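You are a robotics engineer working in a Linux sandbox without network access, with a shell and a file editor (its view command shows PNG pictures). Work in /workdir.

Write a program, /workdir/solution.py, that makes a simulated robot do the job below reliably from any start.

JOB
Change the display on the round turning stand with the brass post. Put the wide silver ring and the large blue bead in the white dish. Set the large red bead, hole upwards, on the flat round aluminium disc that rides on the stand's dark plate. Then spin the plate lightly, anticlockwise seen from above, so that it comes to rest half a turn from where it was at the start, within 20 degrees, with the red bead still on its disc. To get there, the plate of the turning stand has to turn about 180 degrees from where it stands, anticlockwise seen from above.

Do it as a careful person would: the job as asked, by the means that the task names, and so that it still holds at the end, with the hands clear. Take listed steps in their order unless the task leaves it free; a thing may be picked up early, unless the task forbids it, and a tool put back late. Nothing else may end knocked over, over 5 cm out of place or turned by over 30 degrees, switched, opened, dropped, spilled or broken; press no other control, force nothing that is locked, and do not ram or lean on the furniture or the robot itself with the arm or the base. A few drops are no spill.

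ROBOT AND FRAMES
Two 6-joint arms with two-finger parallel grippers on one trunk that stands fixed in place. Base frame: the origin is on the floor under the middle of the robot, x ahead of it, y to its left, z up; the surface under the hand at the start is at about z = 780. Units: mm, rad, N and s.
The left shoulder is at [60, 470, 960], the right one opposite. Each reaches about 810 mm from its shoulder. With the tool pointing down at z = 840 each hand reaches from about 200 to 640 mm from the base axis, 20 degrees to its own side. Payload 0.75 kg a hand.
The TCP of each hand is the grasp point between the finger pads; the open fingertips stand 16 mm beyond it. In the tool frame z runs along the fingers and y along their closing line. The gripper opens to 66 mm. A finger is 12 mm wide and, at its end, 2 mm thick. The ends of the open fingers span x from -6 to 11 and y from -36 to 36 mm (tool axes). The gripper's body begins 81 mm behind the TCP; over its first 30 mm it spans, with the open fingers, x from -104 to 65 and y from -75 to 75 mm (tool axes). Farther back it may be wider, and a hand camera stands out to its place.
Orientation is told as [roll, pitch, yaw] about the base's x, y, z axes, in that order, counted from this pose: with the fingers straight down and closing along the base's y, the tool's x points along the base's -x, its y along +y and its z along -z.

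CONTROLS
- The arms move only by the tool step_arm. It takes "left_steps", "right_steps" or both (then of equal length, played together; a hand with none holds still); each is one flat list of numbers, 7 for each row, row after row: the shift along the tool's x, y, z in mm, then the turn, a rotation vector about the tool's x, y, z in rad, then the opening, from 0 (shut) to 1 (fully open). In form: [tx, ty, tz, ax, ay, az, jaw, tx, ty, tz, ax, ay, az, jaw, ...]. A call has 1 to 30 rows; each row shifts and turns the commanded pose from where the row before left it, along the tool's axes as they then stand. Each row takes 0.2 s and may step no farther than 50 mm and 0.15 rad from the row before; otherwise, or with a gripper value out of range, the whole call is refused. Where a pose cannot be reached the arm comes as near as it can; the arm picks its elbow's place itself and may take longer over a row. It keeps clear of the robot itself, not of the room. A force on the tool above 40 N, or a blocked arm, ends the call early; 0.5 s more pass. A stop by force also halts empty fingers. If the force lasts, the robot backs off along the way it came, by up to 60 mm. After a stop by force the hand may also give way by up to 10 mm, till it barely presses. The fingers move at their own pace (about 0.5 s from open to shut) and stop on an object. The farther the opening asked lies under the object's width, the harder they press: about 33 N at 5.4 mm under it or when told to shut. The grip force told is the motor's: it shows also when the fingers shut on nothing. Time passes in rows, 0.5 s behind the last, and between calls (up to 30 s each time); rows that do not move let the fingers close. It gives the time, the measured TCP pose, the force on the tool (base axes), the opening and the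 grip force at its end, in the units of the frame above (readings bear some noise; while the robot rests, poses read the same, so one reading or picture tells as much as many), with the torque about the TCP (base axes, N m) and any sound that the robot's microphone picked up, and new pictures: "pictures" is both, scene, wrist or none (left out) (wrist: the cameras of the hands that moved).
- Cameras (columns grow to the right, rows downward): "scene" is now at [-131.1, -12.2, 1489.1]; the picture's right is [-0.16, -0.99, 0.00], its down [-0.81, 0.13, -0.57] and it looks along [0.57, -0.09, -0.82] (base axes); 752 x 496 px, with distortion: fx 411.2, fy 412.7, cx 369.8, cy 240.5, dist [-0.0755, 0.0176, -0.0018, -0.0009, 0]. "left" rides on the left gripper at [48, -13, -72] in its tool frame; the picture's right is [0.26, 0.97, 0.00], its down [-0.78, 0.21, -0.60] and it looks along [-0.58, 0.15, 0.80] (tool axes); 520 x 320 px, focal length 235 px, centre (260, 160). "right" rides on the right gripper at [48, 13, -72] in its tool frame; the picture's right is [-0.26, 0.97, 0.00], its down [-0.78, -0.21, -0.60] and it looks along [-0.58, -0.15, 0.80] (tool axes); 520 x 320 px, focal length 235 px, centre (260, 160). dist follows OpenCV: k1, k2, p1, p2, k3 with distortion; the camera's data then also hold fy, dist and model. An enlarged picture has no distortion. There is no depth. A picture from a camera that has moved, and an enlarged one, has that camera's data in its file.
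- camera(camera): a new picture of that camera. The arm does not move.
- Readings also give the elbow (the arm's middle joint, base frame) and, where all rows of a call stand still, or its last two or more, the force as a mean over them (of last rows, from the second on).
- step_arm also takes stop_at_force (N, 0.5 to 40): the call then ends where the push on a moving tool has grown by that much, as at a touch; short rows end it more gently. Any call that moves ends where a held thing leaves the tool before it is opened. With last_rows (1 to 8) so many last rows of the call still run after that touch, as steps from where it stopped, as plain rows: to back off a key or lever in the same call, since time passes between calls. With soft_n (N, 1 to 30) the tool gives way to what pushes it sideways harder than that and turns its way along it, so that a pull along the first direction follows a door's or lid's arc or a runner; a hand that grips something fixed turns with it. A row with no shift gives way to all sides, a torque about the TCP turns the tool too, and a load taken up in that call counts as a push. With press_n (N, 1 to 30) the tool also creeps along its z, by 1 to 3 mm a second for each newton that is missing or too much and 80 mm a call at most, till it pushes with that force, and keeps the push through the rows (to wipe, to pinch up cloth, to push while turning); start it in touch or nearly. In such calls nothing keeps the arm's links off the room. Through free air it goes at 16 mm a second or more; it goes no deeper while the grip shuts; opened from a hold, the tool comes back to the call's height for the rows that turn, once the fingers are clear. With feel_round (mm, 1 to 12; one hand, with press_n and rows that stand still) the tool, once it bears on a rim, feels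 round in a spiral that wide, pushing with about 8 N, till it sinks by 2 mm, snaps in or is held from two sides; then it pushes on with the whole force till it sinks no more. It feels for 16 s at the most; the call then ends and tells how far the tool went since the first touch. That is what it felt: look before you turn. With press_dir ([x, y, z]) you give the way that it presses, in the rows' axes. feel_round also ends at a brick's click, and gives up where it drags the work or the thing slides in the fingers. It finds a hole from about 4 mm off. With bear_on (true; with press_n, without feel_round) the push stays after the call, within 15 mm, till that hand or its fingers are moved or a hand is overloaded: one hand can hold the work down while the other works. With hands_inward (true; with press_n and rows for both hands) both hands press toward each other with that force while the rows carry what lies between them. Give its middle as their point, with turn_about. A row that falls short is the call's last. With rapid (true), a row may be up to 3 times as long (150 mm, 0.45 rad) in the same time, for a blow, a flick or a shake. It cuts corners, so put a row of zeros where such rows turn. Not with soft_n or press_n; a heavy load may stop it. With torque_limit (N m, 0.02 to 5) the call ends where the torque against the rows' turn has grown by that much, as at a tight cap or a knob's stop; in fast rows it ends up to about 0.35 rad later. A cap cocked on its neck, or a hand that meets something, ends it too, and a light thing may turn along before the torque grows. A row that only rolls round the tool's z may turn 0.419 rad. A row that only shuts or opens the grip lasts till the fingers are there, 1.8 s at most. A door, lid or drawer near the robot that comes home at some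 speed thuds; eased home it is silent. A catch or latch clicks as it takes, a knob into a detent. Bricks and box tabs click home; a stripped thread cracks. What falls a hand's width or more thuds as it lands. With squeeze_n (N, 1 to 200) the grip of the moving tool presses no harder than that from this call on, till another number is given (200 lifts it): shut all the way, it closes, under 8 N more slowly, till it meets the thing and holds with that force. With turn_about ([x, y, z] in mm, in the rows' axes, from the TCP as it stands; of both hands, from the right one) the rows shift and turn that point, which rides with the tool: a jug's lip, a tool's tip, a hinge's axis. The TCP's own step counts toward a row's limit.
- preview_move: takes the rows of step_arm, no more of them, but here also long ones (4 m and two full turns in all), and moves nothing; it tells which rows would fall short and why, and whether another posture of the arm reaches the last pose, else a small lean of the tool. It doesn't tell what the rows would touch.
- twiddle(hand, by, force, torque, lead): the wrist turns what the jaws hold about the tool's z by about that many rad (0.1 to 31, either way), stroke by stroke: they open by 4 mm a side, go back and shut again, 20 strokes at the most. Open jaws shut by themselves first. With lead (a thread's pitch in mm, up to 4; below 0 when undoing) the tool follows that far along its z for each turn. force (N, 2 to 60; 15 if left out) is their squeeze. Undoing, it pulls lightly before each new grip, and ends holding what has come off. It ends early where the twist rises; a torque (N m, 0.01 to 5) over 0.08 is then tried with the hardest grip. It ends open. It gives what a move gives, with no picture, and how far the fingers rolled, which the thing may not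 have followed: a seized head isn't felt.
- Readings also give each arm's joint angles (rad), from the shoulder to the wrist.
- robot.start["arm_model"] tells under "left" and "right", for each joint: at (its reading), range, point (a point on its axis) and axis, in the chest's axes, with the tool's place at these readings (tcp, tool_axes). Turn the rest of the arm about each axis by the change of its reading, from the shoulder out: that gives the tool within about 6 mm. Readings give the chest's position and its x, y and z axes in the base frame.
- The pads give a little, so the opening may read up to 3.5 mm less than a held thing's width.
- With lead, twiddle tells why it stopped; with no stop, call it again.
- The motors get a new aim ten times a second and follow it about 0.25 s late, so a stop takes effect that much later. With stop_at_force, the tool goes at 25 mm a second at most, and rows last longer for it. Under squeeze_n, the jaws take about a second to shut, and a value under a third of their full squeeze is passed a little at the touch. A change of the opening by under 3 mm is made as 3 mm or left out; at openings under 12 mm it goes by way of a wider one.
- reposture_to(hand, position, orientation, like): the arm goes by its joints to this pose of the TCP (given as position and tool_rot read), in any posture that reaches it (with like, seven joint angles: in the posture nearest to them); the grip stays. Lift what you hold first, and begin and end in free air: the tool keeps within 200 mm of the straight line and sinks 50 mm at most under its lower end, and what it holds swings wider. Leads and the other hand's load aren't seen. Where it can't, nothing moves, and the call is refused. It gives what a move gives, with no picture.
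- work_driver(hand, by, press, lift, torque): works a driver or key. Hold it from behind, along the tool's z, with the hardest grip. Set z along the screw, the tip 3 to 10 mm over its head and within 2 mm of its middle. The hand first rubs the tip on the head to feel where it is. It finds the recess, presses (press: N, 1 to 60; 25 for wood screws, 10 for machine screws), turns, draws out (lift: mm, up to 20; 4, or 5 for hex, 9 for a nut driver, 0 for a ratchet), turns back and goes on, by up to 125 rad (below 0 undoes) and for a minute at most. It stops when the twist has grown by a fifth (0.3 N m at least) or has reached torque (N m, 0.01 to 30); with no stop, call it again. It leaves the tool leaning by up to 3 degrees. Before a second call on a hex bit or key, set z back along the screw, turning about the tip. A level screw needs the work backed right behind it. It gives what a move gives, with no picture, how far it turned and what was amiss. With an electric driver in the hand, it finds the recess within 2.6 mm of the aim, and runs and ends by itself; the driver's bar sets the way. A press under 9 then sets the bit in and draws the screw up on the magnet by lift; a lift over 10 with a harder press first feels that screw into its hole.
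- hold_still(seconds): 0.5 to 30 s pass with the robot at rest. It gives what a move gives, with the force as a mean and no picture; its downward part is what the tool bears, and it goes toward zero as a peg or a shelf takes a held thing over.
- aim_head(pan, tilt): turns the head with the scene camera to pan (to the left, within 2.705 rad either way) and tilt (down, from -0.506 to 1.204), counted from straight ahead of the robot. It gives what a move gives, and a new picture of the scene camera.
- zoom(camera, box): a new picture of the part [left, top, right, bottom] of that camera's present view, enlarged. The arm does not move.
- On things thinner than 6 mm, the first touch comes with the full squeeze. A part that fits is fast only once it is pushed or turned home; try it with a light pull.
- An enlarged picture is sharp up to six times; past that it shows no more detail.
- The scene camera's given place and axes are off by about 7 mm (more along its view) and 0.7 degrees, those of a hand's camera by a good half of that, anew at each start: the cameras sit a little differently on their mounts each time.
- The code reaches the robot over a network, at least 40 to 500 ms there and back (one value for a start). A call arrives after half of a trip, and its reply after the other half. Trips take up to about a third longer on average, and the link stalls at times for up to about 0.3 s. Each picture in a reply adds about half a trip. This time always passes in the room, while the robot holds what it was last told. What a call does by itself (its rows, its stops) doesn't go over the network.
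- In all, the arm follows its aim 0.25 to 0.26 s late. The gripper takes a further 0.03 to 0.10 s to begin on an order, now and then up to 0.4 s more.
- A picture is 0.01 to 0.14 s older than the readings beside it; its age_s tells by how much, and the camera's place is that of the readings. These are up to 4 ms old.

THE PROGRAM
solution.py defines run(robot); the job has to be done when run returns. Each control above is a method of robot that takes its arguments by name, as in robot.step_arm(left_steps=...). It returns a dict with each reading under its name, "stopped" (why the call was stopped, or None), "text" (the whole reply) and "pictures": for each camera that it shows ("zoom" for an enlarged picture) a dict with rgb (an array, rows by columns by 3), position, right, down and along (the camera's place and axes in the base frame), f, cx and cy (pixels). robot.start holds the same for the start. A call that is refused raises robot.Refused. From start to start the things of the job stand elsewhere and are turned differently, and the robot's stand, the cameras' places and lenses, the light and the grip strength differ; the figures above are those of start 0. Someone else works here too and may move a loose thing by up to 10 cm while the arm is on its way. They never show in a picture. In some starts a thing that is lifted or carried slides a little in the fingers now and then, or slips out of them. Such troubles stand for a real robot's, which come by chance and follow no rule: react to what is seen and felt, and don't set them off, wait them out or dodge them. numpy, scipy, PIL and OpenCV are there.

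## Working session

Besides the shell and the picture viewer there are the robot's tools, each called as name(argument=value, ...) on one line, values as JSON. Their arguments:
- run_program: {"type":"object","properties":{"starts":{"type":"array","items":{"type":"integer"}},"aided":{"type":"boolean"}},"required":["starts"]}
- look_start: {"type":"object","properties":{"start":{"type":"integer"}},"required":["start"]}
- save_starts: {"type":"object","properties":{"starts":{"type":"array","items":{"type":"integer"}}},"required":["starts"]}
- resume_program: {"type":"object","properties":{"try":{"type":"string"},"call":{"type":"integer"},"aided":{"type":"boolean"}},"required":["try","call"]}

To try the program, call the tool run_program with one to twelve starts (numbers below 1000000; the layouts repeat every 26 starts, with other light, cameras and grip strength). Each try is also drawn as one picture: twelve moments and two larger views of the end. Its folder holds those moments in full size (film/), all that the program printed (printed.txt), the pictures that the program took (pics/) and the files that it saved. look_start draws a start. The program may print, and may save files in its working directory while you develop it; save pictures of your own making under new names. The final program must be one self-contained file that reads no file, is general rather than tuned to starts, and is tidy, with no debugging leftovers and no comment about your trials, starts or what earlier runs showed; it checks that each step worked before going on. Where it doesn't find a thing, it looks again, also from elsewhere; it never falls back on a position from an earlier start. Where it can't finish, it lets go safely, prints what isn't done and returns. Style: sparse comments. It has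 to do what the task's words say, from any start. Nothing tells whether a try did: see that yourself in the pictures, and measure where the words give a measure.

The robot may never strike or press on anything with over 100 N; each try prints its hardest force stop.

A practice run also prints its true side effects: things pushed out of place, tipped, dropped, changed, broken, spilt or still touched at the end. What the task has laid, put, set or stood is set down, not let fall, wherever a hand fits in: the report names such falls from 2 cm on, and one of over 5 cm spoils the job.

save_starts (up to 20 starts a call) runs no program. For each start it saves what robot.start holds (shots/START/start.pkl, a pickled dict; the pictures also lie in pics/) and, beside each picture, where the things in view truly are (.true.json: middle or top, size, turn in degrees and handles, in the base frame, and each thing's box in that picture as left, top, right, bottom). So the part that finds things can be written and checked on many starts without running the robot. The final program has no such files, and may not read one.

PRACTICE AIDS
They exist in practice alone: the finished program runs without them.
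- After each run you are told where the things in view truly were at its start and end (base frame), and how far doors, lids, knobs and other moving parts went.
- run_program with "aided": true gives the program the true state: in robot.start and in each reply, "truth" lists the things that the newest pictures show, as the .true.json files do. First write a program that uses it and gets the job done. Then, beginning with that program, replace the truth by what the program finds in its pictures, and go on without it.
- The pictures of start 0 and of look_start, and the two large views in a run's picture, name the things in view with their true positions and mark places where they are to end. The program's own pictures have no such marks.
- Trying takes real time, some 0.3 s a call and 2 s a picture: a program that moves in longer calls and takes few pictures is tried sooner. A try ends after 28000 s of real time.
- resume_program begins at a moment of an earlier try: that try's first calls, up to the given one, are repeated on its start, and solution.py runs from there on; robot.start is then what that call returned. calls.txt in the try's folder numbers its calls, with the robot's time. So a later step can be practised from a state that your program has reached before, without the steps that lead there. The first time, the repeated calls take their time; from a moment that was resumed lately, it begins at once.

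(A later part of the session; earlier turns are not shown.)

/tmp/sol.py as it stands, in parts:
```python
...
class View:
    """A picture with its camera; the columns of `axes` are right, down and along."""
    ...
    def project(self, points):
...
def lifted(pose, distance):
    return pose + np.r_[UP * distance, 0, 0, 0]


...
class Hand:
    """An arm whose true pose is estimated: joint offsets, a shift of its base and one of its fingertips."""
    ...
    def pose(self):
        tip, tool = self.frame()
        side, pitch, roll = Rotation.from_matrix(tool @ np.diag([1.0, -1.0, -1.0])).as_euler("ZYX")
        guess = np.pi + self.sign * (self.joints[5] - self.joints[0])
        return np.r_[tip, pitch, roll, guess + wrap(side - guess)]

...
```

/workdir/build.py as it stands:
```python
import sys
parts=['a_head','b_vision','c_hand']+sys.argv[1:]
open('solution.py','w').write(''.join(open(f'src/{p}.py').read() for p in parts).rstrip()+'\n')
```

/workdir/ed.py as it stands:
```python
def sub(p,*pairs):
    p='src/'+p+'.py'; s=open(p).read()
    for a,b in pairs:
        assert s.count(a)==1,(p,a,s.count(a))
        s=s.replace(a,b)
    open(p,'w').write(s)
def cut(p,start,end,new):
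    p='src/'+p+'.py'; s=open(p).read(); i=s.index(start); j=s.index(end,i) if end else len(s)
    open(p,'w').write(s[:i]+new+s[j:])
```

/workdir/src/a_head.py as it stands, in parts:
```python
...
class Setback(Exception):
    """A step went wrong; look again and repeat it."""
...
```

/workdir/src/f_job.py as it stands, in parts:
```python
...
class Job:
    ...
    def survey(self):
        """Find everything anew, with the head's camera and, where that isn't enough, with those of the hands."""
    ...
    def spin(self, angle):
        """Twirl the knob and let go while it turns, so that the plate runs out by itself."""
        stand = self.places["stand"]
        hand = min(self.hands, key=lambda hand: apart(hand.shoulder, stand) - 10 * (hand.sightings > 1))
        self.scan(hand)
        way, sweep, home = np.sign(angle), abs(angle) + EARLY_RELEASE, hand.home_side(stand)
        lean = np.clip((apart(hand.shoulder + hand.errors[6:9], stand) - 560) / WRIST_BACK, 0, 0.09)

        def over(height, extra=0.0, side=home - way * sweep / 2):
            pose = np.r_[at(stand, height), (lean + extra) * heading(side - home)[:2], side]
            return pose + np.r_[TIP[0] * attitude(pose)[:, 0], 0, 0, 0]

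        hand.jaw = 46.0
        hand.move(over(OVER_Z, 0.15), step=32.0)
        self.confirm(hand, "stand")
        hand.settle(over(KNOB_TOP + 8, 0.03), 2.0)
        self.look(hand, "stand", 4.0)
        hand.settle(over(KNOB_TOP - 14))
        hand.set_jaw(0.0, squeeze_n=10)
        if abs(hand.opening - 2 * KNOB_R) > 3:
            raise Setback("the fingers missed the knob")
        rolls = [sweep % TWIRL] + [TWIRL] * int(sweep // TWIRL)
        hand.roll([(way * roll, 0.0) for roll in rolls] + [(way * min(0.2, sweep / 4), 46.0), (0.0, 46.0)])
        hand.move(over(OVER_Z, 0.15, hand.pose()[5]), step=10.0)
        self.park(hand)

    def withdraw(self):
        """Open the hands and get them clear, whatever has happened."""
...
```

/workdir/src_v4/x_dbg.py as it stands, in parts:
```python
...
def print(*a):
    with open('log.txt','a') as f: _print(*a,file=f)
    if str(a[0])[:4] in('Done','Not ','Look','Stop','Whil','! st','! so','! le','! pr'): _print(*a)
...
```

resume_program(try="031_start247", call=179, aided=true)

```text
start 247: the program ran to its end; ended at 221 s after 13 calls; force stops 0; side effects: stand plate is still touched; picture: runs/033_start247/film.png
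truly, at the start (base frame, mm): wide silver ring middle [351.0, 27.0, 815.0], turned 7.0 degrees; trinket dish middle [350.0, 221.0, 792.0], turned -175.0 degrees; large blue ceramic bead middle [400.0, -11.0, 819.0], turned -75.0 degrees; large red ceramic bead middle [329.0, -162.0, 787.0], turned 152.0 degrees; aluminium pendant blank middle [323.0, -18.0, 813.0], turned 61.0 degrees; plate of the turning stand middle [360.0, 0.0, 813.0], turned to 0.0 degrees (shut 0.0, open 360.0); turning display stand middle [360.0, 0.0, 790.0], turned -90.0 degrees; start key of the UV lamp middle [565.0, 125.0, 869.0], slid to -0.0 (shut 0.0, open 2.0); tray of the UV lamp middle [565.0, 165.0, 802.0], slid to 0.0 (shut 0.0, open 92.0); UV resin lamp middle [595.0, 165.0, 824.0], turned -90.0 degrees; mould of pink resin gel middle [505.0, 300.0, 788.0], turned -90.0 degrees; spool of rust brown waxed thread middle [610.0, -255.0, 805.0], turned -90.0 degrees; bead box middle [630.0, -300.0, 805.0], turned -90.0 degrees; spool of purple and white waxed thread middle [611.0, -356.0, 805.0], turned -90.0 degrees; spool of black waxed thread middle [651.0, -278.0, 804.0], turned -90.0 degrees
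truly, at the end (base frame, mm): wide silver ring middle [358.0, 212.0, 791.0], turned 26.0 degrees; trinket dish middle [350.0, 221.0, 792.0], turned -175.0 degrees; large blue ceramic bead middle [351.0, 237.0, 795.0], turned 156.0 degrees; large red ceramic bead middle [326.0, -17.0, 822.0], turned 134.0 degrees; aluminium pendant blank middle [323.0, -19.0, 813.0], turned 62.0 degrees; plate of the turning stand middle [360.0, 0.0, 813.0], turned to 1.3 degrees (shut 0.0, open 360.0); turning display stand middle [360.0, 0.0, 790.0], turned -90.0 degrees; start key of the UV lamp middle [565.0, 125.0, 869.0], slid to -0.0 (shut 0.0, open 2.0); tray of the UV lamp middle [565.0, 165.0, 802.0], slid to 0.0 (shut 0.0, open 92.0); mould of pink resin gel middle [505.0, 300.0, 788.0], turned -90.0 degrees; UV resin lamp middle [595.0, 165.0, 824.0], turned -90.0 degrees; silver flower link middle [561.0, -193.0, 787.0], turned -10.0 degrees; silver flower link middle [559.0, -202.0, 789.0], turned -114.0 degrees; silver flower link middle [572.0, -194.0, 788.0], turned -42.0 degrees; lever of the embossing press middle [577.0, 452.0, 1015.0], turned to -0.0 degrees (shut 0.0, open 76.0); ram of the press middle [575.0, 490.0, 927.0], slid to -0.0 (shut 0.0, open 40.0)
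truly, parts that move: plate of the turning stand turns from 0 (shut) to 360 (open) degrees: 0 at the start, 0 to 1.3 on the way, 1.3 at the end; start key of the UV lamp slides from 0 (shut) to 2 (open) mm: -0 at the start, -0 to -0 on the way, -0 at the end; tray of the UV lamp slides from 0 (shut) to 92 (open) mm: 0 at the start, 0 to 0 on the way, 0 at the end; lever of the embossing press turns from 0 (shut) to 76 (open) degrees: -0 at the start, -0 to -0 on the way, -0 at the end; ram of the press slides from 0 (shut) to 40 (open) mm: -0 at the start, -0 to -0 on the way, -0 at the end
start 208.8 [355.7, 7.5, 900.6] [1.023, 0.798, 0.0, 0.86, -0.019, 1.45, 1.606] F [13.5, 21.8, 2.1] 45.9 | [360.0, 0.0, 790.0] -90.0 [780.0, 800.0] 1.2
still 209.6 [355.7, 7.5, 900.3] [1.023, 0.798, 0.0, 0.862, -0.019, 1.449, 1.606] F [12.2, 20.6, 2.5] 45.9 | [360.0, 0.0, 790.0] -90.0 [780.0, 800.0] 1.2
still 210.4 [355.7, 7.5, 900.3] [1.023, 0.798, 0.0, 0.862, -0.019, 1.447, 1.606] F [11.9, 19.9, 2.8] 45.9 | [360.0, 0.0, 790.0] -90.0 [780.0, 800.0] 1.2
still 211.2 [355.6, 7.4, 900.3] [1.023, 0.798, 0.0, 0.862, -0.019, 1.447, 1.606] F [10.8, 18.2, 2.9] 45.9 | [360.0, 0.0, 790.0] -90.0 [780.0, 800.0] 1.2
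still 212.0 [355.6, 7.4, 900.4] [1.023, 0.798, 0.0, 0.864, -0.019, 1.447, 1.606] F [1.8, 3.7, -1.8] 45.9 | [360.0, 0.0, 790.0] -90.0 [780.0, 800.0] 1.2
still 212.8 [355.6, 7.4, 900.6] [1.023, 0.796, 0.0, 0.864, -0.019, 1.447, 1.606] F [2.3, 3.3, -2.2] 45.9 | [360.0, 0.0, 790.0] -90.0 [780.0, 800.0] 1.2
still 213.6 [355.7, 7.4, 900.7] [1.023, 0.796, 0.0, 0.864, -0.019, 1.447, 1.606] F [2.2, 3.5, -1.4] 45.9 | [360.0, 0.0, 790.0] -90.0 [780.0, 800.0] 1.2
shut 216.2 [355.1, 7.7, 903.6] [1.025, 0.794, 0.0, 0.859, -0.017, 1.456, 1.606] F [2.9, 5.5, -0.4] 23.8 | [360.0, 0.0, 790.0] -90.0 [780.0, 800.0] 1.3
down 217.0 [355.1, 7.7, 903.6] [1.025, 0.794, 0.0, 0.859, -0.017, 1.456, 1.606] F [10.0, 17.6, 6.2] 23.8 | [360.0, 0.0, 790.0] -90.0 [780.0, 800.0] 1.3
down 217.9 [355.2, 7.8, 903.6] [1.023, 0.794, 0.0, 0.859, -0.017, 1.454, 1.606] F [12.6, 21.1, 8.2] 23.8 | [360.0, 0.0, 790.0] -90.0 [780.0, 800.0] 1.3
down 218.7 [355.2, 7.8, 903.5] [1.023, 0.792, 0.0, 0.86, -0.017, 1.452, 1.606] F [12.1, 21.1, 8.9] 23.8 | [360.0, 0.0, 790.0] -90.0 [780.0, 800.0] 1.3
down 219.7 [355.2, 7.8, 903.3] [1.023, 0.791, 0.0, 0.866, -0.017, 1.447, 1.606] F [2.6, 8.5, 5.2] 23.8 | [360.0, 0.0, 790.0] -90.0 [780.0, 800.0] 1.3
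down 220.5 [355.2, 7.8, 903.3] [1.023, 0.791, 0.0, 0.866, -0.017, 1.447, 1.606] F [6.3, 9.9, 7.2] 23.8 | [360.0, 0.0, 790.0] -90.0 [780.0, 800.0] 1.3
down 221.4 [355.2, 7.9, 903.3] [1.023, 0.791, 0.0, 0.867, -0.017, 1.447, 1.606] F [8.8, 13.7, 9.8] 23.8 | [360.0, 0.0, 790.0] -90.0 [780.0, 800.0] 1.3
```

```bash
cd /workdir; cat > solution.py <<'E'
import numpy as np
def show(tag,r):
    print(tag,r['clock'],r['right_position'],r['right_tool_rot'],r['right_joint angles'],'F',r['right_contact_force'],r['right_opening'])
def run(robot):
    show('start',robot.start)
    r=robot.step_arm(right_steps=[0,0,-10,0,0,0,46/66]*4+[0,0,0,0,0,0,46/66]*3); show('up',r)
    r=robot.step_arm(right_steps=[0,0,6,0,0,0,46/66]*2+[0,0,0,0,0,0,46/66]*3); show('down',r)
    for i in range(2):
        r=robot.step_arm(right_steps=[0,0,0,0,0,0,46/66]*4); show('still',r)
    r=robot.step_arm(right_steps=[0,0,0,0,0,0,30/66]*2); show('30',r)
    r=robot.step_arm(right_steps=[0,0,0,0,0,0,46/66]*2); show('46',r)
    r=robot.step_arm(right_steps=[0,0,0,0,0,0,0]*2,squeeze_n=10); show('shut',r); print(r['text'])
    r=robot.step_arm(right_steps=[0,0,0,0,0,0,46/66]*2); show('46',r)
    r=robot.step_arm(right_steps=[0,0,0,0,0,0,0]*2,squeeze_n=200); show('shut',r)
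    r=robot.step_arm(right_steps=[0,0,0,0,0,0,46/66]*2); show('46',r)
E
```

```text
(no output)
```

resume_program(try="031_start247", call=179)

```text
start 247: the program ran to its end; ended at 225 s after 10 calls; force stops 0; side effects: none; picture: runs/034_start247/film.png
truly, at the start (base frame, mm): wide silver ring middle [351.0, 27.0, 815.0], turned 7.0 degrees; trinket dish middle [350.0, 221.0, 792.0], turned -175.0 degrees; large blue ceramic bead middle [400.0, -11.0, 819.0], turned -75.0 degrees; large red ceramic bead middle [329.0, -162.0, 787.0], turned 152.0 degrees; aluminium pendant blank middle [323.0, -18.0, 813.0], turned 61.0 degrees; plate of the turning stand middle [360.0, 0.0, 813.0], turned to 0.0 degrees (shut 0.0, open 360.0); turning display stand middle [360.0, 0.0, 790.0], turned -90.0 degrees; start key of the UV lamp middle [565.0, 125.0, 869.0], slid to -0.0 (shut 0.0, open 2.0); tray of the UV lamp middle [565.0, 165.0, 802.0], slid to 0.0 (shut 0.0, open 92.0); UV resin lamp middle [595.0, 165.0, 824.0], turned -90.0 degrees; mould of pink resin gel middle [505.0, 300.0, 788.0], turned -90.0 degrees; spool of rust brown waxed thread middle [610.0, -255.0, 805.0], turned -90.0 degrees; bead box middle [630.0, -300.0, 805.0], turned -90.0 degrees; spool of purple and white waxed thread middle [611.0, -356.0, 805.0], turned -90.0 degrees; spool of black waxed thread middle [651.0, -278.0, 804.0], turned -90.0 degrees
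truly, at the end (base frame, mm): wide silver ring middle [358.0, 212.0, 791.0], turned 26.0 degrees; trinket dish middle [350.0, 221.0, 792.0], turned -175.0 degrees; large blue ceramic bead middle [351.0, 237.0, 795.0], turned 156.0 degrees; large red ceramic bead middle [326.0, -17.0, 822.0], turned 134.0 degrees; aluminium pendant blank middle [323.0, -19.0, 813.0], turned 62.0 degrees; plate of the turning stand middle [360.0, 0.0, 813.0], turned to 1.2 degrees (shut 0.0, open 360.0); turning display stand middle [360.0, 0.0, 790.0], turned -90.0 degrees; start key of the UV lamp middle [565.0, 125.0, 869.0], slid to -0.0 (shut 0.0, open 2.0); tray of the UV lamp middle [565.0, 165.0, 802.0], slid to 0.0 (shut 0.0, open 92.0); mould of pink resin gel middle [505.0, 300.0, 788.0], turned -90.0 degrees; UV resin lamp middle [595.0, 165.0, 824.0], turned -90.0 degrees; lever of the embossing press middle [577.0, 452.0, 1015.0], turned to -0.0 degrees (shut 0.0, open 76.0); silver flower link middle [561.0, -193.0, 787.0], turned -10.0 degrees; silver flower link middle [559.0, -202.0, 789.0], turned -114.0 degrees; silver flower link middle [572.0, -194.0, 788.0], turned -42.0 degrees; ram of the press middle [575.0, 490.0, 927.0], slid to -0.0 (shut 0.0, open 40.0)
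truly, parts that move: plate of the turning stand turns from 0 (shut) to 360 (open) degrees: 0 at the start, 0 to 1.2 on the way, 1.2 at the end; start key of the UV lamp slides from 0 (shut) to 2 (open) mm: -0 at the start, -0 to -0 on the way, -0 at the end; tray of the UV lamp slides from 0 (shut) to 92 (open) mm: 0 at the start, 0 to 0 on the way, 0 at the end; lever of the embossing press turns from 0 (shut) to 76 (open) degrees: -0 at the start, -0 to -0 on the way, -0 at the end; ram of the press slides from 0 (shut) to 40 (open) mm: -0 at the start, -0 to -0 on the way, -0 at the end
start 208.8 [355.7, 7.5, 900.6] [0.033, -0.019, -0.581] [1.023, 0.798, 0.0, 0.86, -0.019, 1.45, 1.606] F [13.5, 21.8, 2.1] 45.9
up 210.8 [354.4, 5.8, 933.6] [0.021, -0.019, -0.583] [1.023, 0.792, 0.0, 0.761, -0.019, 1.567, 1.606] F [-3.2, -6.7, -8.0] 45.9
down 212.4 [355.0, 6.8, 926.3] [0.026, -0.019, -0.583] [1.025, 0.794, 0.0, 0.784, -0.019, 1.538, 1.606] F [15.9, 26.2, 3.7] 45.9
still 213.8 [354.9, 6.8, 926.3] [0.026, -0.019, -0.583] [1.025, 0.792, 0.0, 0.785, -0.019, 1.538, 1.606] F [15.0, 23.1, 3.4] 45.9
still 215.2 [354.8, 6.7, 926.4] [0.026, -0.019, -0.583] [1.025, 0.792, 0.0, 0.785, -0.019, 1.538, 1.606] F [12.0, 20.4, 3.0] 45.9
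30 216.4 [354.6, 6.0, 928.4] [0.024, -0.021, -0.583] [1.025, 0.791, 0.0, 0.782, -0.021, 1.546, 1.606] F [-7.3, -13.3, -7.6] 30.0
46 217.6 [355.1, 6.7, 925.5] [0.028, -0.021, -0.583] [1.025, 0.792, 0.0, 0.791, -0.021, 1.532, 1.606] F [15.5, 24.8, 3.8] 45.9
shut 221.0 [354.5, 6.7, 925.4] [0.028, -0.019, -0.581] [1.025, 0.791, 0.0, 0.792, -0.019, 1.531, 1.606] F [13.1, 21.0, 1.3] 0.0
clock: 221.0
left_position: [280.9, 350.6, 973.9]
left_tool_rot: [-0.051, -0.344, -0.007]
left_contact_force: [0.3, -0.4, 0.2]
left_mean force: [-0.11, 0.13, -0.05]
left_moment: [0.02, -0.02, 0.02]
left_opening: 30.8
left_finger_force: 0.1
left_joint angles: [0.616, -0.524, 0.0, 2.391, -0.185, 0.969, 0.682]
left_elbow: [-20.0, 526.8, 1249.9]
right_position: [354.5, 6.7, 925.4]
right_tool_rot: [0.028, -0.019, -0.581]
right_contact_force: [13.1, 21.0, 1.3]
right_mean force: [4.85, 7.79, -1.5]
right_moment: [-0.19, 0.08, 0.02]
right_opening: 0.0
right_finger_force: 21.3
right_joint angles: [1.025, 0.791, 0.0, 0.792, -0.019, 1.531, 1.606]
right_elbow: [191.9, -252.0, 1129.1]
right joints allow a turn about the tool's z of: [1.396, -4.538]
chest position: [-0.2, -0.1, 959.9]
chest axes: [[1.0, 0.0, 0.0], [0.0, 1.0, 0.0], [0.0, 0.0, 1.0]]
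head pan, tilt: [0.002, 0.949]
46 222.2 [354.2, 6.1, 926.8] [0.023, -0.023, -0.581] [1.025, 0.789, 0.0, 0.789, -0.023, 1.539, 1.606] F [9.2, 13.0, 1.2] 45.9
shut 223.4 [353.8, 7.0, 926.8] [0.028, -0.018, -0.581] [1.025, 0.789, 0.0, 0.791, -0.017, 1.536, 1.606] F [10.2, 17.2, 1.5] 0.0
46 224.6 [354.7, 6.6, 927.2] [0.028, -0.021, -0.581] [1.025, 0.789, 0.0, 0.791, -0.023, 1.536, 1.606] F [10.4, 18.7, 2.6] 46.2
```

```bash
cd /workdir; cat > /tmp/e2.py <<'E'
import sys; sys.path.insert(0,'/workdir')
from ed import *
sub('f_job',
 ('''            raise Setback("the fingers missed the knob")
''','''            raise Setback("the fingers missed the knob")
        # A base that doesn't bear on the table would turn along.
        hand.lower(hand.pose())
'''))
E
python /tmp/e2.py; cat > src/x_spin.py <<'E'

import sys
np.set_printoptions(precision=1,suppress=True,linewidth=220)
def state(robot):
    T={t['name']:t for t in robot.camera(camera='scene').get('truth',[])}
    if 'turning display stand' not in T: T={t['name']:t for t in robot.camera(camera=CUR[0]).get('truth',[])}
    s=T.get('turning display stand',{}); p=T.get('plate of the turning stand',{})
    return s.get('centre'),s.get('yaw'),s.get('foot_top_z'),p.get('now')
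CUR=['left']; OUT=[]
_lower=Hand.lower
def lower(self,pose):
    CUR[0]=self.name
    a=state(self.robot); h=_lower(self,pose); b=state(self.robot)
    OUT.append(f"{self.name[0]} foot {a[2]}->{b[2]} dz {h:.1f}")
    return h
Hand.lower=lower
def run(robot):
    job=Job(robot); job.withdraw(); job.survey(); last=state(robot)
    for i in range(6):
        try: job.spin(np.pi)
        except Setback as e: print('setback',e); job.withdraw()
        now=state(robot)
        print(*OUT,'base moved',np.subtract(now[0],last[0]),'yaw',now[1]-last[1],'plate %.0f'%((now[3]-last[3])%360)); OUT.clear(); last=now
        job.survey()
E
python build.py d_bench e_plan f_job x_spin
```

```text
(no output)
```

run_program(starts=[247,229,231,228], aided=true)

```text
start 247: the program crashed; ended at 68 s after 62 calls; force stops 0; side effects: none; picture: runs/035_start247/film.png
truly, at the start (base frame, mm): wide silver ring middle [351.0, 27.0, 815.0], turned 7.0 degrees; trinket dish middle [350.0, 221.0, 792.0], turned -175.0 degrees; large blue ceramic bead middle [400.0, -11.0, 819.0], turned -75.0 degrees; large red ceramic bead middle [329.0, -162.0, 787.0], turned 152.0 degrees; aluminium pendant blank middle [323.0, -18.0, 813.0], turned 61.0 degrees; plate of the turning stand middle [360.0, 0.0, 813.0], turned to 0.0 degrees (shut 0.0, open 360.0); turning display stand middle [360.0, 0.0, 790.0], turned -90.0 degrees; start key of the UV lamp middle [565.0, 125.0, 869.0], slid to -0.0 (shut 0.0, open 2.0); tray of the UV lamp middle [565.0, 165.0, 802.0], slid to 0.0 (shut 0.0, open 92.0); UV resin lamp middle [595.0, 165.0, 824.0], turned -90.0 degrees; mould of pink resin gel middle [505.0, 300.0, 788.0], turned -90.0 degrees; spool of rust brown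 waxed thread middle [610.0, -255.0, 805.0], turned -90.0 degrees; bead box middle [630.0, -300.0, 805.0], turned -90.0 degrees; spool of purple and white waxed thread middle [611.0, -356.0, 805.0], turned -90.0 degrees; spool of black waxed thread middle [651.0, -278.0, 804.0], turned -90.0 degrees
truly, at the end (base frame, mm): wide silver ring middle [369.0, -27.0, 815.0], turned -172.0 degrees; trinket dish middle [350.0, 221.0, 792.0], turned -175.0 degrees; large blue ceramic bead middle [319.0, 10.0, 819.0], turned 105.0 degrees; large red ceramic bead middle [329.0, -162.0, 787.0], turned 152.0 degrees; aluminium pendant blank middle [396.0, 18.0, 813.0], turned -118.0 degrees; plate of the turning stand middle [360.0, -1.0, 813.0], turned to 180.8 degrees (shut 0.0, open 360.0); mould of pink resin gel middle [505.0, 300.0, 788.0], turned -90.0 degrees; lever of the embossing press middle [577.0, 452.0, 1015.0], turned to -0.0 degrees (shut 0.0, open 76.0); ram of the press middle [575.0, 490.0, 927.0], slid to -0.0 (shut 0.0, open 40.0); peacock blue pearl middle [553.0, -321.0, 788.0], turned 111.0 degrees; peacock blue pearl middle [554.0, -314.0, 788.0], turned 72.0 degrees; pale pink glass bead middle [555.0, -338.0, 791.0], turned 128.0 degrees; peacock blue pearl middle [554.0, -308.0, 788.0], turned 159.0 degrees; peacock blue pearl middle [554.0, -302.0, 789.0], turned 163.0 degrees; pale pink glass bead middle [555.0, -347.0, 791.0], turned -107.0 degrees; peacock blue pearl middle [554.0, -296.0, 788.0], turned 84.0 degrees
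truly, parts that move: plate of the turning stand turns from 0 (shut) to 360 (open) degrees: 0 at the start, -0.3 to 180.8 on the way, 180.8 at the end; start key of the UV lamp slides from 0 (shut) to 2 (open) mm: -0 at the start, -0 to -0 on the way, -0 at the end; tray of the UV lamp slides from 0 (shut) to 92 (open) mm: 0 at the start, 0 to 0 on the way, 0 at the end; lever of the embossing press turns from 0 (shut) to 76 (open) degrees: -0 at the start, -0 to -0 on the way, -0 at the end; ram of the press slides from 0 (shut) to 40 (open) mm: -0 at the start, -0 to -0 on the way, -0 at the end
Traceback (most recent call last):
  File "solution.py", line 1175, in run
    print(*OUT,'base moved',np.subtract(now[0],last[0]),'yaw',now[1]-last[1],'plate %.0f'%((now[3]-last[3])%360)); OUT.clear(); last=now
                            ~~~~~~~~~~~^^^^^^^^^^^^^^^^
TypeError: unsupported operand type(s) for -: 'NoneType' and 'NoneType'

start 229: the program crashed; ended at 50 s after 45 calls; force stops 0; side effects: none; picture: runs/035_start229/film.png
truly, at the start (base frame, mm): wide silver ring middle [337.0, -4.0, 815.0], turned -171.0 degrees; trinket dish middle [380.0, 163.0, 792.0], turned -10.0 degrees; large blue ceramic bead middle [361.0, -74.0, 819.0], turned -95.0 degrees; large red ceramic bead middle [325.0, -259.0, 787.0], turned 131.0 degrees; aluminium pendant blank middle [322.0, -61.0, 813.0], turned -127.0 degrees; plate of the turning stand middle [360.0, -50.0, 813.0], turned to 0.0 degrees (shut 0.0, open 360.0); turning display stand middle [360.0, -50.0, 790.0], turned -90.0 degrees; start key of the UV lamp middle [565.0, 75.0, 869.0], slid to -0.0 (shut 0.0, open 2.0); silver flower link middle [559.0, -252.0, 789.0], turned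 -114.0 degrees; silver flower link middle [558.0, -265.0, 787.0], turned -48.0 degrees; tray of the UV lamp middle [565.0, 115.0, 802.0], slid to 0.0 (shut 0.0, open 92.0); silver flower link middle [572.0, -244.0, 788.0], turned -42.0 degrees; UV resin lamp middle [595.0, 115.0, 824.0], turned -90.0 degrees; spool of rust brown waxed thread middle [610.0, -305.0, 805.0], turned -90.0 degrees; mould of pink resin gel middle [505.0, 250.0, 788.0], turned -90.0 degrees; bead box middle [630.0, -350.0, 805.0], turned -90.0 degrees
truly, at the end (base frame, mm): wide silver ring middle [382.0, -97.0, 815.0], turned 7.0 degrees; trinket dish middle [380.0, 163.0, 792.0], turned -10.0 degrees; large blue ceramic bead middle [360.0, -26.0, 819.0], turned 84.0 degrees; large red ceramic bead middle [325.0, -259.0, 787.0], turned 131.0 degrees; aluminium pendant blank middle [398.0, -40.0, 813.0], turned 52.0 degrees; plate of the turning stand middle [360.0, -50.0, 813.0], turned to 178.4 degrees (shut 0.0, open 360.0); lever of the embossing press middle [577.0, 402.0, 1015.0], turned to -0.0 degrees (shut 0.0, open 76.0); mould of pink resin gel middle [505.0, 250.0, 788.0], turned -90.0 degrees; ram of the press middle [575.0, 440.0, 927.0], slid to -0.0 (shut 0.0, open 40.0); peacock blue pearl middle [553.0, -340.0, 788.0], turned 118.0 degrees; peacock blue pearl middle [554.0, -346.0, 788.0], turned 84.0 degrees; peacock blue pearl middle [554.0, -352.0, 789.0], turned 163.0 degrees; peacock blue pearl middle [554.0, -334.0, 788.0], turned -162.0 degrees; peacock blue pearl middle [554.0, -364.0, 788.0], turned 72.0 degrees; peacock blue pearl middle [553.0, -371.0, 788.0], turned 111.0 degrees; pale pink glass bead middle [555.0, -388.0, 791.0], turned 128.0 degrees
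truly, parts that move: plate of the turning stand turns from 0 (shut) to 360 (open) degrees: 0 at the start, 0 to 178.4 on the way, 178.4 at the end; start key of the UV lamp slides from 0 (shut) to 2 (open) mm: -0 at the start, -0 to -0 on the way, -0 at the end; tray of the UV lamp slides from 0 (shut) to 92 (open) mm: 0 at the start, 0 to 0 on the way, 0 at the end; lever of the embossing press turns from 0 (shut) to 76 (open) degrees: -0 at the start, -0 to -0 on the way, -0 at the end; ram of the press slides from 0 (shut) to 40 (open) mm: -0 at the start, -0 to -0 on the way, -0 at the end
Traceback (most recent call last):
  File "solution.py", line 1175, in run
    print(*OUT,'base moved',np.subtract(now[0],last[0]),'yaw',now[1]-last[1],'plate %.0f'%((now[3]-last[3])%360)); OUT.clear(); last=now
                            ~~~~~~~~~~~^^^^^^^^^^^^^^^^
TypeError: unsupported operand type(s) for -: 'NoneType' and 'float'

start 231: the program ran to its end; ended at 236 s after 211 calls; force stops 0; side effects: none; picture: runs/035_start231/film.png
truly, at the start (base frame, mm): wide silver ring middle [425.0, 3.0, 815.0], turned -171.0 degrees; trinket dish middle [357.0, 144.0, 792.0], turned -118.0 degrees; large blue ceramic bead middle [405.0, -72.0, 819.0], turned 3.0 degrees; large red ceramic bead middle [323.0, -274.0, 787.0], turned 110.0 degrees; aluminium pendant blank middle [357.0, -62.0, 813.0], turned 80.0 degrees; plate of the turning stand middle [410.0, -50.0, 813.0], turned to 0.0 degrees (shut 0.0, open 360.0); turning display stand middle [410.0, -50.0, 790.0], turned -90.0 degrees; start key of the UV lamp middle [615.0, 75.0, 869.0], slid to -0.0 (shut 0.0, open 2.0); mould of pink resin gel middle [555.0, 250.0, 788.0],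 turned -90.0 degrees; tray of the UV lamp middle [615.0, 115.0, 802.0], slid to 0.0 (shut 0.0, open 92.0); UV resin lamp middle [645.0, 115.0, 824.0], turned -90.0 degrees; lever of the embossing press middle [627.0, 402.0, 1015.0], turned to -0.0 degrees (shut 0.0, open 76.0); spool of rust brown waxed thread middle [660.0, -305.0, 805.0], turned -90.0 degrees; ram of the press middle [625.0, 440.0, 927.0], slid to -0.0 (shut 0.0, open 40.0)
truly, at the end (base frame, mm): wide silver ring middle [418.0, -3.0, 815.0], turned -167.0 degrees; trinket dish middle [357.0, 144.0, 792.0], turned -118.0 degrees; large blue ceramic bead middle [406.0, -77.0, 819.0], turned 7.0 degrees; large red ceramic bead middle [323.0, -274.0, 787.0], turned 110.0 degrees; aluminium pendant blank middle [358.0, -70.0, 813.0], turned 84.0 degrees; plate of the turning stand middle [409.0, -55.0, 813.0], turned to 1083.1 degrees (shut 0.0, open 360.0); mould of pink resin gel middle [555.0, 250.0, 788.0], turned -90.0 degrees; lever of the embossing press middle [627.0, 402.0, 1015.0], turned to -0.0 degrees (shut 0.0, open 76.0); ram of the press middle [625.0, 440.0, 927.0], slid to -0.0 (shut 0.0, open 40.0); turning display stand middle [409.0, -55.0, 790.0], turned -89.0 degrees; brass bangle middle [380.0, -650.0, 784.0], turned -90.0 degrees; spool of rust brown waxed thread middle [660.0, -305.0, 805.0], turned -90.0 degrees; spool of purple and white waxed thread middle [661.0, -406.0, 805.0], turned -90.0 degrees; bead box middle [680.0, -350.0, 805.0], turned -90.0 degrees; tray of the UV lamp middle [615.0, 115.0, 802.0], slid to 0.0 (shut 0.0, open 92.0); start key of the UV lamp middle [615.0, 75.0, 869.0], slid to -0.0 (shut 0.0, open 2.0)
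truly, parts that move: plate of the turning stand turns from 0 (shut) to 360 (open) degrees: 0 at the start, 0 to 1083.1 on the way, 1083.1 at the end; start key of the UV lamp slides from 0 (shut) to 2 (open) mm: -0 at the start, -0 to -0 on the way, -0 at the end; tray of the UV lamp slides from 0 (shut) to 92 (open) mm: 0 at the start, 0 to 0 on the way, 0 at the end; lever of the embossing press turns from 0 (shut) to 76 (open) degrees: -0 at the start, -0 to -0 on the way, -0 at the end; ram of the press slides from 0 (shut) to 40 (open) mm: -0 at the start, -0 to -0 on the way, -0 at the end
r foot [780.0, 800.0]->[780.0, 800.0] dz -9.1 base moved [0. 0. 0.] yaw 0.0 plate 184
r foot [780.0, 800.0]->[780.0, 800.0] dz -6.2 base moved [0. 0. 0.] yaw 0.0 plate 177
r foot [780.0, 800.0]->[780.0, 800.0] dz -3.6 base moved [ 0. -3.  0.] yaw 1.0 plate 185
r foot [780.0, 800.0]->[780.0, 800.0] dz -10.7 base moved [-1. -1.  0.] yaw 0.0 plate 174
r foot [780.0, 800.0]->[780.0, 800.0] dz -8.6 base moved [ 0. -1.  0.] yaw 0.0 plate 180
r foot [780.0, 800.0]->[780.0, 800.0] dz -2.7 base moved [0. 0. 0.] yaw 0.0 plate 184

start 228: the program ran to its end; ended at 251 s after 192 calls; force stops 0; side effects: none; picture: runs/035_start228/film.png
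truly, at the start (base frame, mm): wide silver ring middle [403.0, -84.0, 815.0], turned 115.0 degrees; trinket dish middle [287.0, 52.0, 792.0], turned -5.0 degrees; large blue ceramic bead middle [349.0, -68.0, 819.0], turned -37.0 degrees; large red ceramic bead middle [281.0, -194.0, 787.0], turned -111.0 degrees; aluminium pendant blank middle [310.0, -110.0, 813.0], turned -164.0 degrees; plate of the turning stand middle [360.0, -100.0, 813.0], turned to -0.0 degrees (shut 0.0, open 360.0); turning display stand middle [360.0, -100.0, 790.0], turned -90.0 degrees; start key of the UV lamp middle [565.0, 25.0, 869.0], slid to -0.0 (shut 0.0, open 2.0); tray of the UV lamp middle [565.0, 65.0, 802.0], slid to 0.0 (shut 0.0, open 92.0); UV resin lamp middle [595.0, 65.0, 824.0], turned -90.0 degrees; mould of pink resin gel middle [505.0, 200.0, 788.0], turned -90.0 degrees; silver flower link middle [559.0, -302.0, 789.0], turned -114.0 degrees; spool of rust brown waxed thread middle [610.0, -355.0, 805.0], turned -90.0 degrees; spool of purple and white waxed thread middle [611.0, -456.0, 805.0], turned -90.0 degrees; silver flower link middle [572.0, -294.0, 788.0], turned -42.0 degrees; bead box middle [630.0, -400.0, 805.0], turned -90.0 degrees
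truly, at the end (base frame, mm): wide silver ring middle [406.0, -92.0, 815.0], turned 108.0 degrees; trinket dish middle [287.0, 52.0, 792.0], turned -5.0 degrees; large blue ceramic bead middle [354.0, -69.0, 819.0], turned -44.0 degrees; large red ceramic bead middle [281.0, -194.0, 787.0], turned -111.0 degrees; aluminium pendant blank middle [312.0, -105.0, 813.0], turned -171.0 degrees; plate of the turning stand middle [362.0, -102.0, 813.0], turned to 1071.9 degrees (shut 0.0, open 360.0); lever of the embossing press middle [577.0, 352.0, 1015.0], turned to -0.0 degrees (shut 0.0, open 76.0); ram of the press middle [575.0, 390.0, 927.0], slid to -0.0 (shut 0.0, open 40.0); turning display stand middle [362.0, -102.0, 790.0], turned -89.0 degrees; mould of pink resin gel middle [505.0, 200.0, 788.0], turned -90.0 degrees; silver flower link middle [559.0, -302.0, 789.0], turned -114.0 degrees; spool of rust brown waxed thread middle [610.0, -355.0, 805.0], turned -90.0 degrees; spool of purple and white waxed thread middle [611.0, -456.0, 805.0], turned -90.0 degrees; bead box middle [630.0, -400.0, 805.0], turned -90.0 degrees; brass bangle middle [330.0, -700.0, 784.0], turned -90.0 degrees; spool of black waxed thread middle [651.0, -378.0, 804.0], turned -90.0 degrees
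truly, parts that move: plate of the turning stand turns from 0 (shut) to 360 (open) degrees: -0 at the start, -0 to 1071.9 on the way, 1071.9 at the end; start key of the UV lamp slides from 0 (shut) to 2 (open) mm: -0 at the start, -0 to -0 on the way, -0 at the end; tray of the UV lamp slides from 0 (shut) to 92 (open) mm: 0 at the start, 0 to 0 on the way, 0 at the end; lever of the embossing press turns from 0 (shut) to 76 (open) degrees: -0 at the start, -0 to -0 on the way, -0 at the end; ram of the press slides from 0 (shut) to 40 (open) mm: -0 at the start, -0 to -0 on the way, -0 at the end
r foot [780.0, 800.0]->[780.0, 800.0] dz -0.3 base moved [0. 0. 0.] yaw 0.0 plate 180
r foot [780.0, 800.0]->[780.0, 800.0] dz -3.9 base moved [0. 0. 0.] yaw 0.0 plate 181
r foot [780.0, 800.0]->[780.0, 800.0] dz -2.9 base moved [1. 0. 0.] yaw 0.0 plate 176
r foot [780.0, 800.0]->[780.0, 800.0] dz -5.3 base moved [ 0. -1.  0.] yaw 1.0 plate 179
r foot [780.0, 800.0]->[780.0, 800.0] dz -3.0 base moved [0. 0. 0.] yaw 0.0 plate 179
r foot [780.0, 800.0]->[780.0, 800.0] dz -2.7 base moved [ 1. -1.  0.] yaw 0.0 plate 178
```

```bash
cd /workdir; cat > /tmp/e2.py <<'E'
import sys; sys.path.insert(0,'/workdir')
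from ed import *
sub('f_job',
 ('''        hand.lower(hand.pose())
''','''        hand.move(lifted(hand.pose(), -5), free=False)
'''))
E
python /tmp/e2.py; cat > src/x_spin.py <<'E'

np.set_printoptions(precision=1,suppress=True,linewidth=220)
G={}; OUT=[]
def state(robot):
    T={}
    for k in range(3):
        if k==0: r=robot.zoom(camera='scene',box=G['box'])
        else: r=robot.camera(camera=('left','right')[k-1])
        T=T|{t['name']:t for t in r.get('truth',[])}
        if 'turning display stand' in T and 'plate of the turning stand' in T: break
    s=T.get('turning display stand',{}); p=T.get('plate of the turning stand',{})
    return s.get('centre',[np.nan]*3),s.get('yaw',np.nan),s.get('foot_top_z'),p.get('now',np.nan)
_move=Hand.move
def move(self,*p,**k):
    if k.get('free',True): return _move(self,*p,**k)
    a=state(self.robot); z=self.pose(); _move(self,*p,**k); b=state(self.robot)
    OUT.append(f"{self.name[0]} foot {a[2]}->{b[2]} d {(self.pose()-z)[:3]}")
Hand.move=move
_jaw=Hand.set_jaw
def set_jaw(self,w,**k):
    z=self.pose(); r=_jaw(self,w,**k)
    if w==0: OUT.append(f"shut {(self.pose()-z)[:3]}")
    return r
Hand.set_jaw=set_jaw
_roll=Hand.roll
def roll(self,t):
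    z=self.pose(); _roll(self,t); OUT.append(f"roll dz {(self.pose()-z)[2]:.1f}")
Hand.roll=roll
def run(robot):
    job=Job(robot); job.withdraw(); job.survey()
    c=View(robot.camera(camera='scene')['pictures']['scene']).project(job.places['stand']); G['box']=[float(v) for v in np.r_[c-[60,40],c+[60,40]]]
    last=state(robot)
    for i in range(6):
        try: job.spin(np.pi)
        except Setback as e: print('setback',e); job.withdraw()
        now=state(robot)
        print(*OUT,'base',np.subtract(now[0],last[0])[:2],'yaw',now[1]-last[1],'plate %.0f'%((now[3]-last[3])%360)); OUT.clear(); last=now
        job.survey()
E
python build.py d_bench e_plan f_job x_spin
```

```text
(no output)
```

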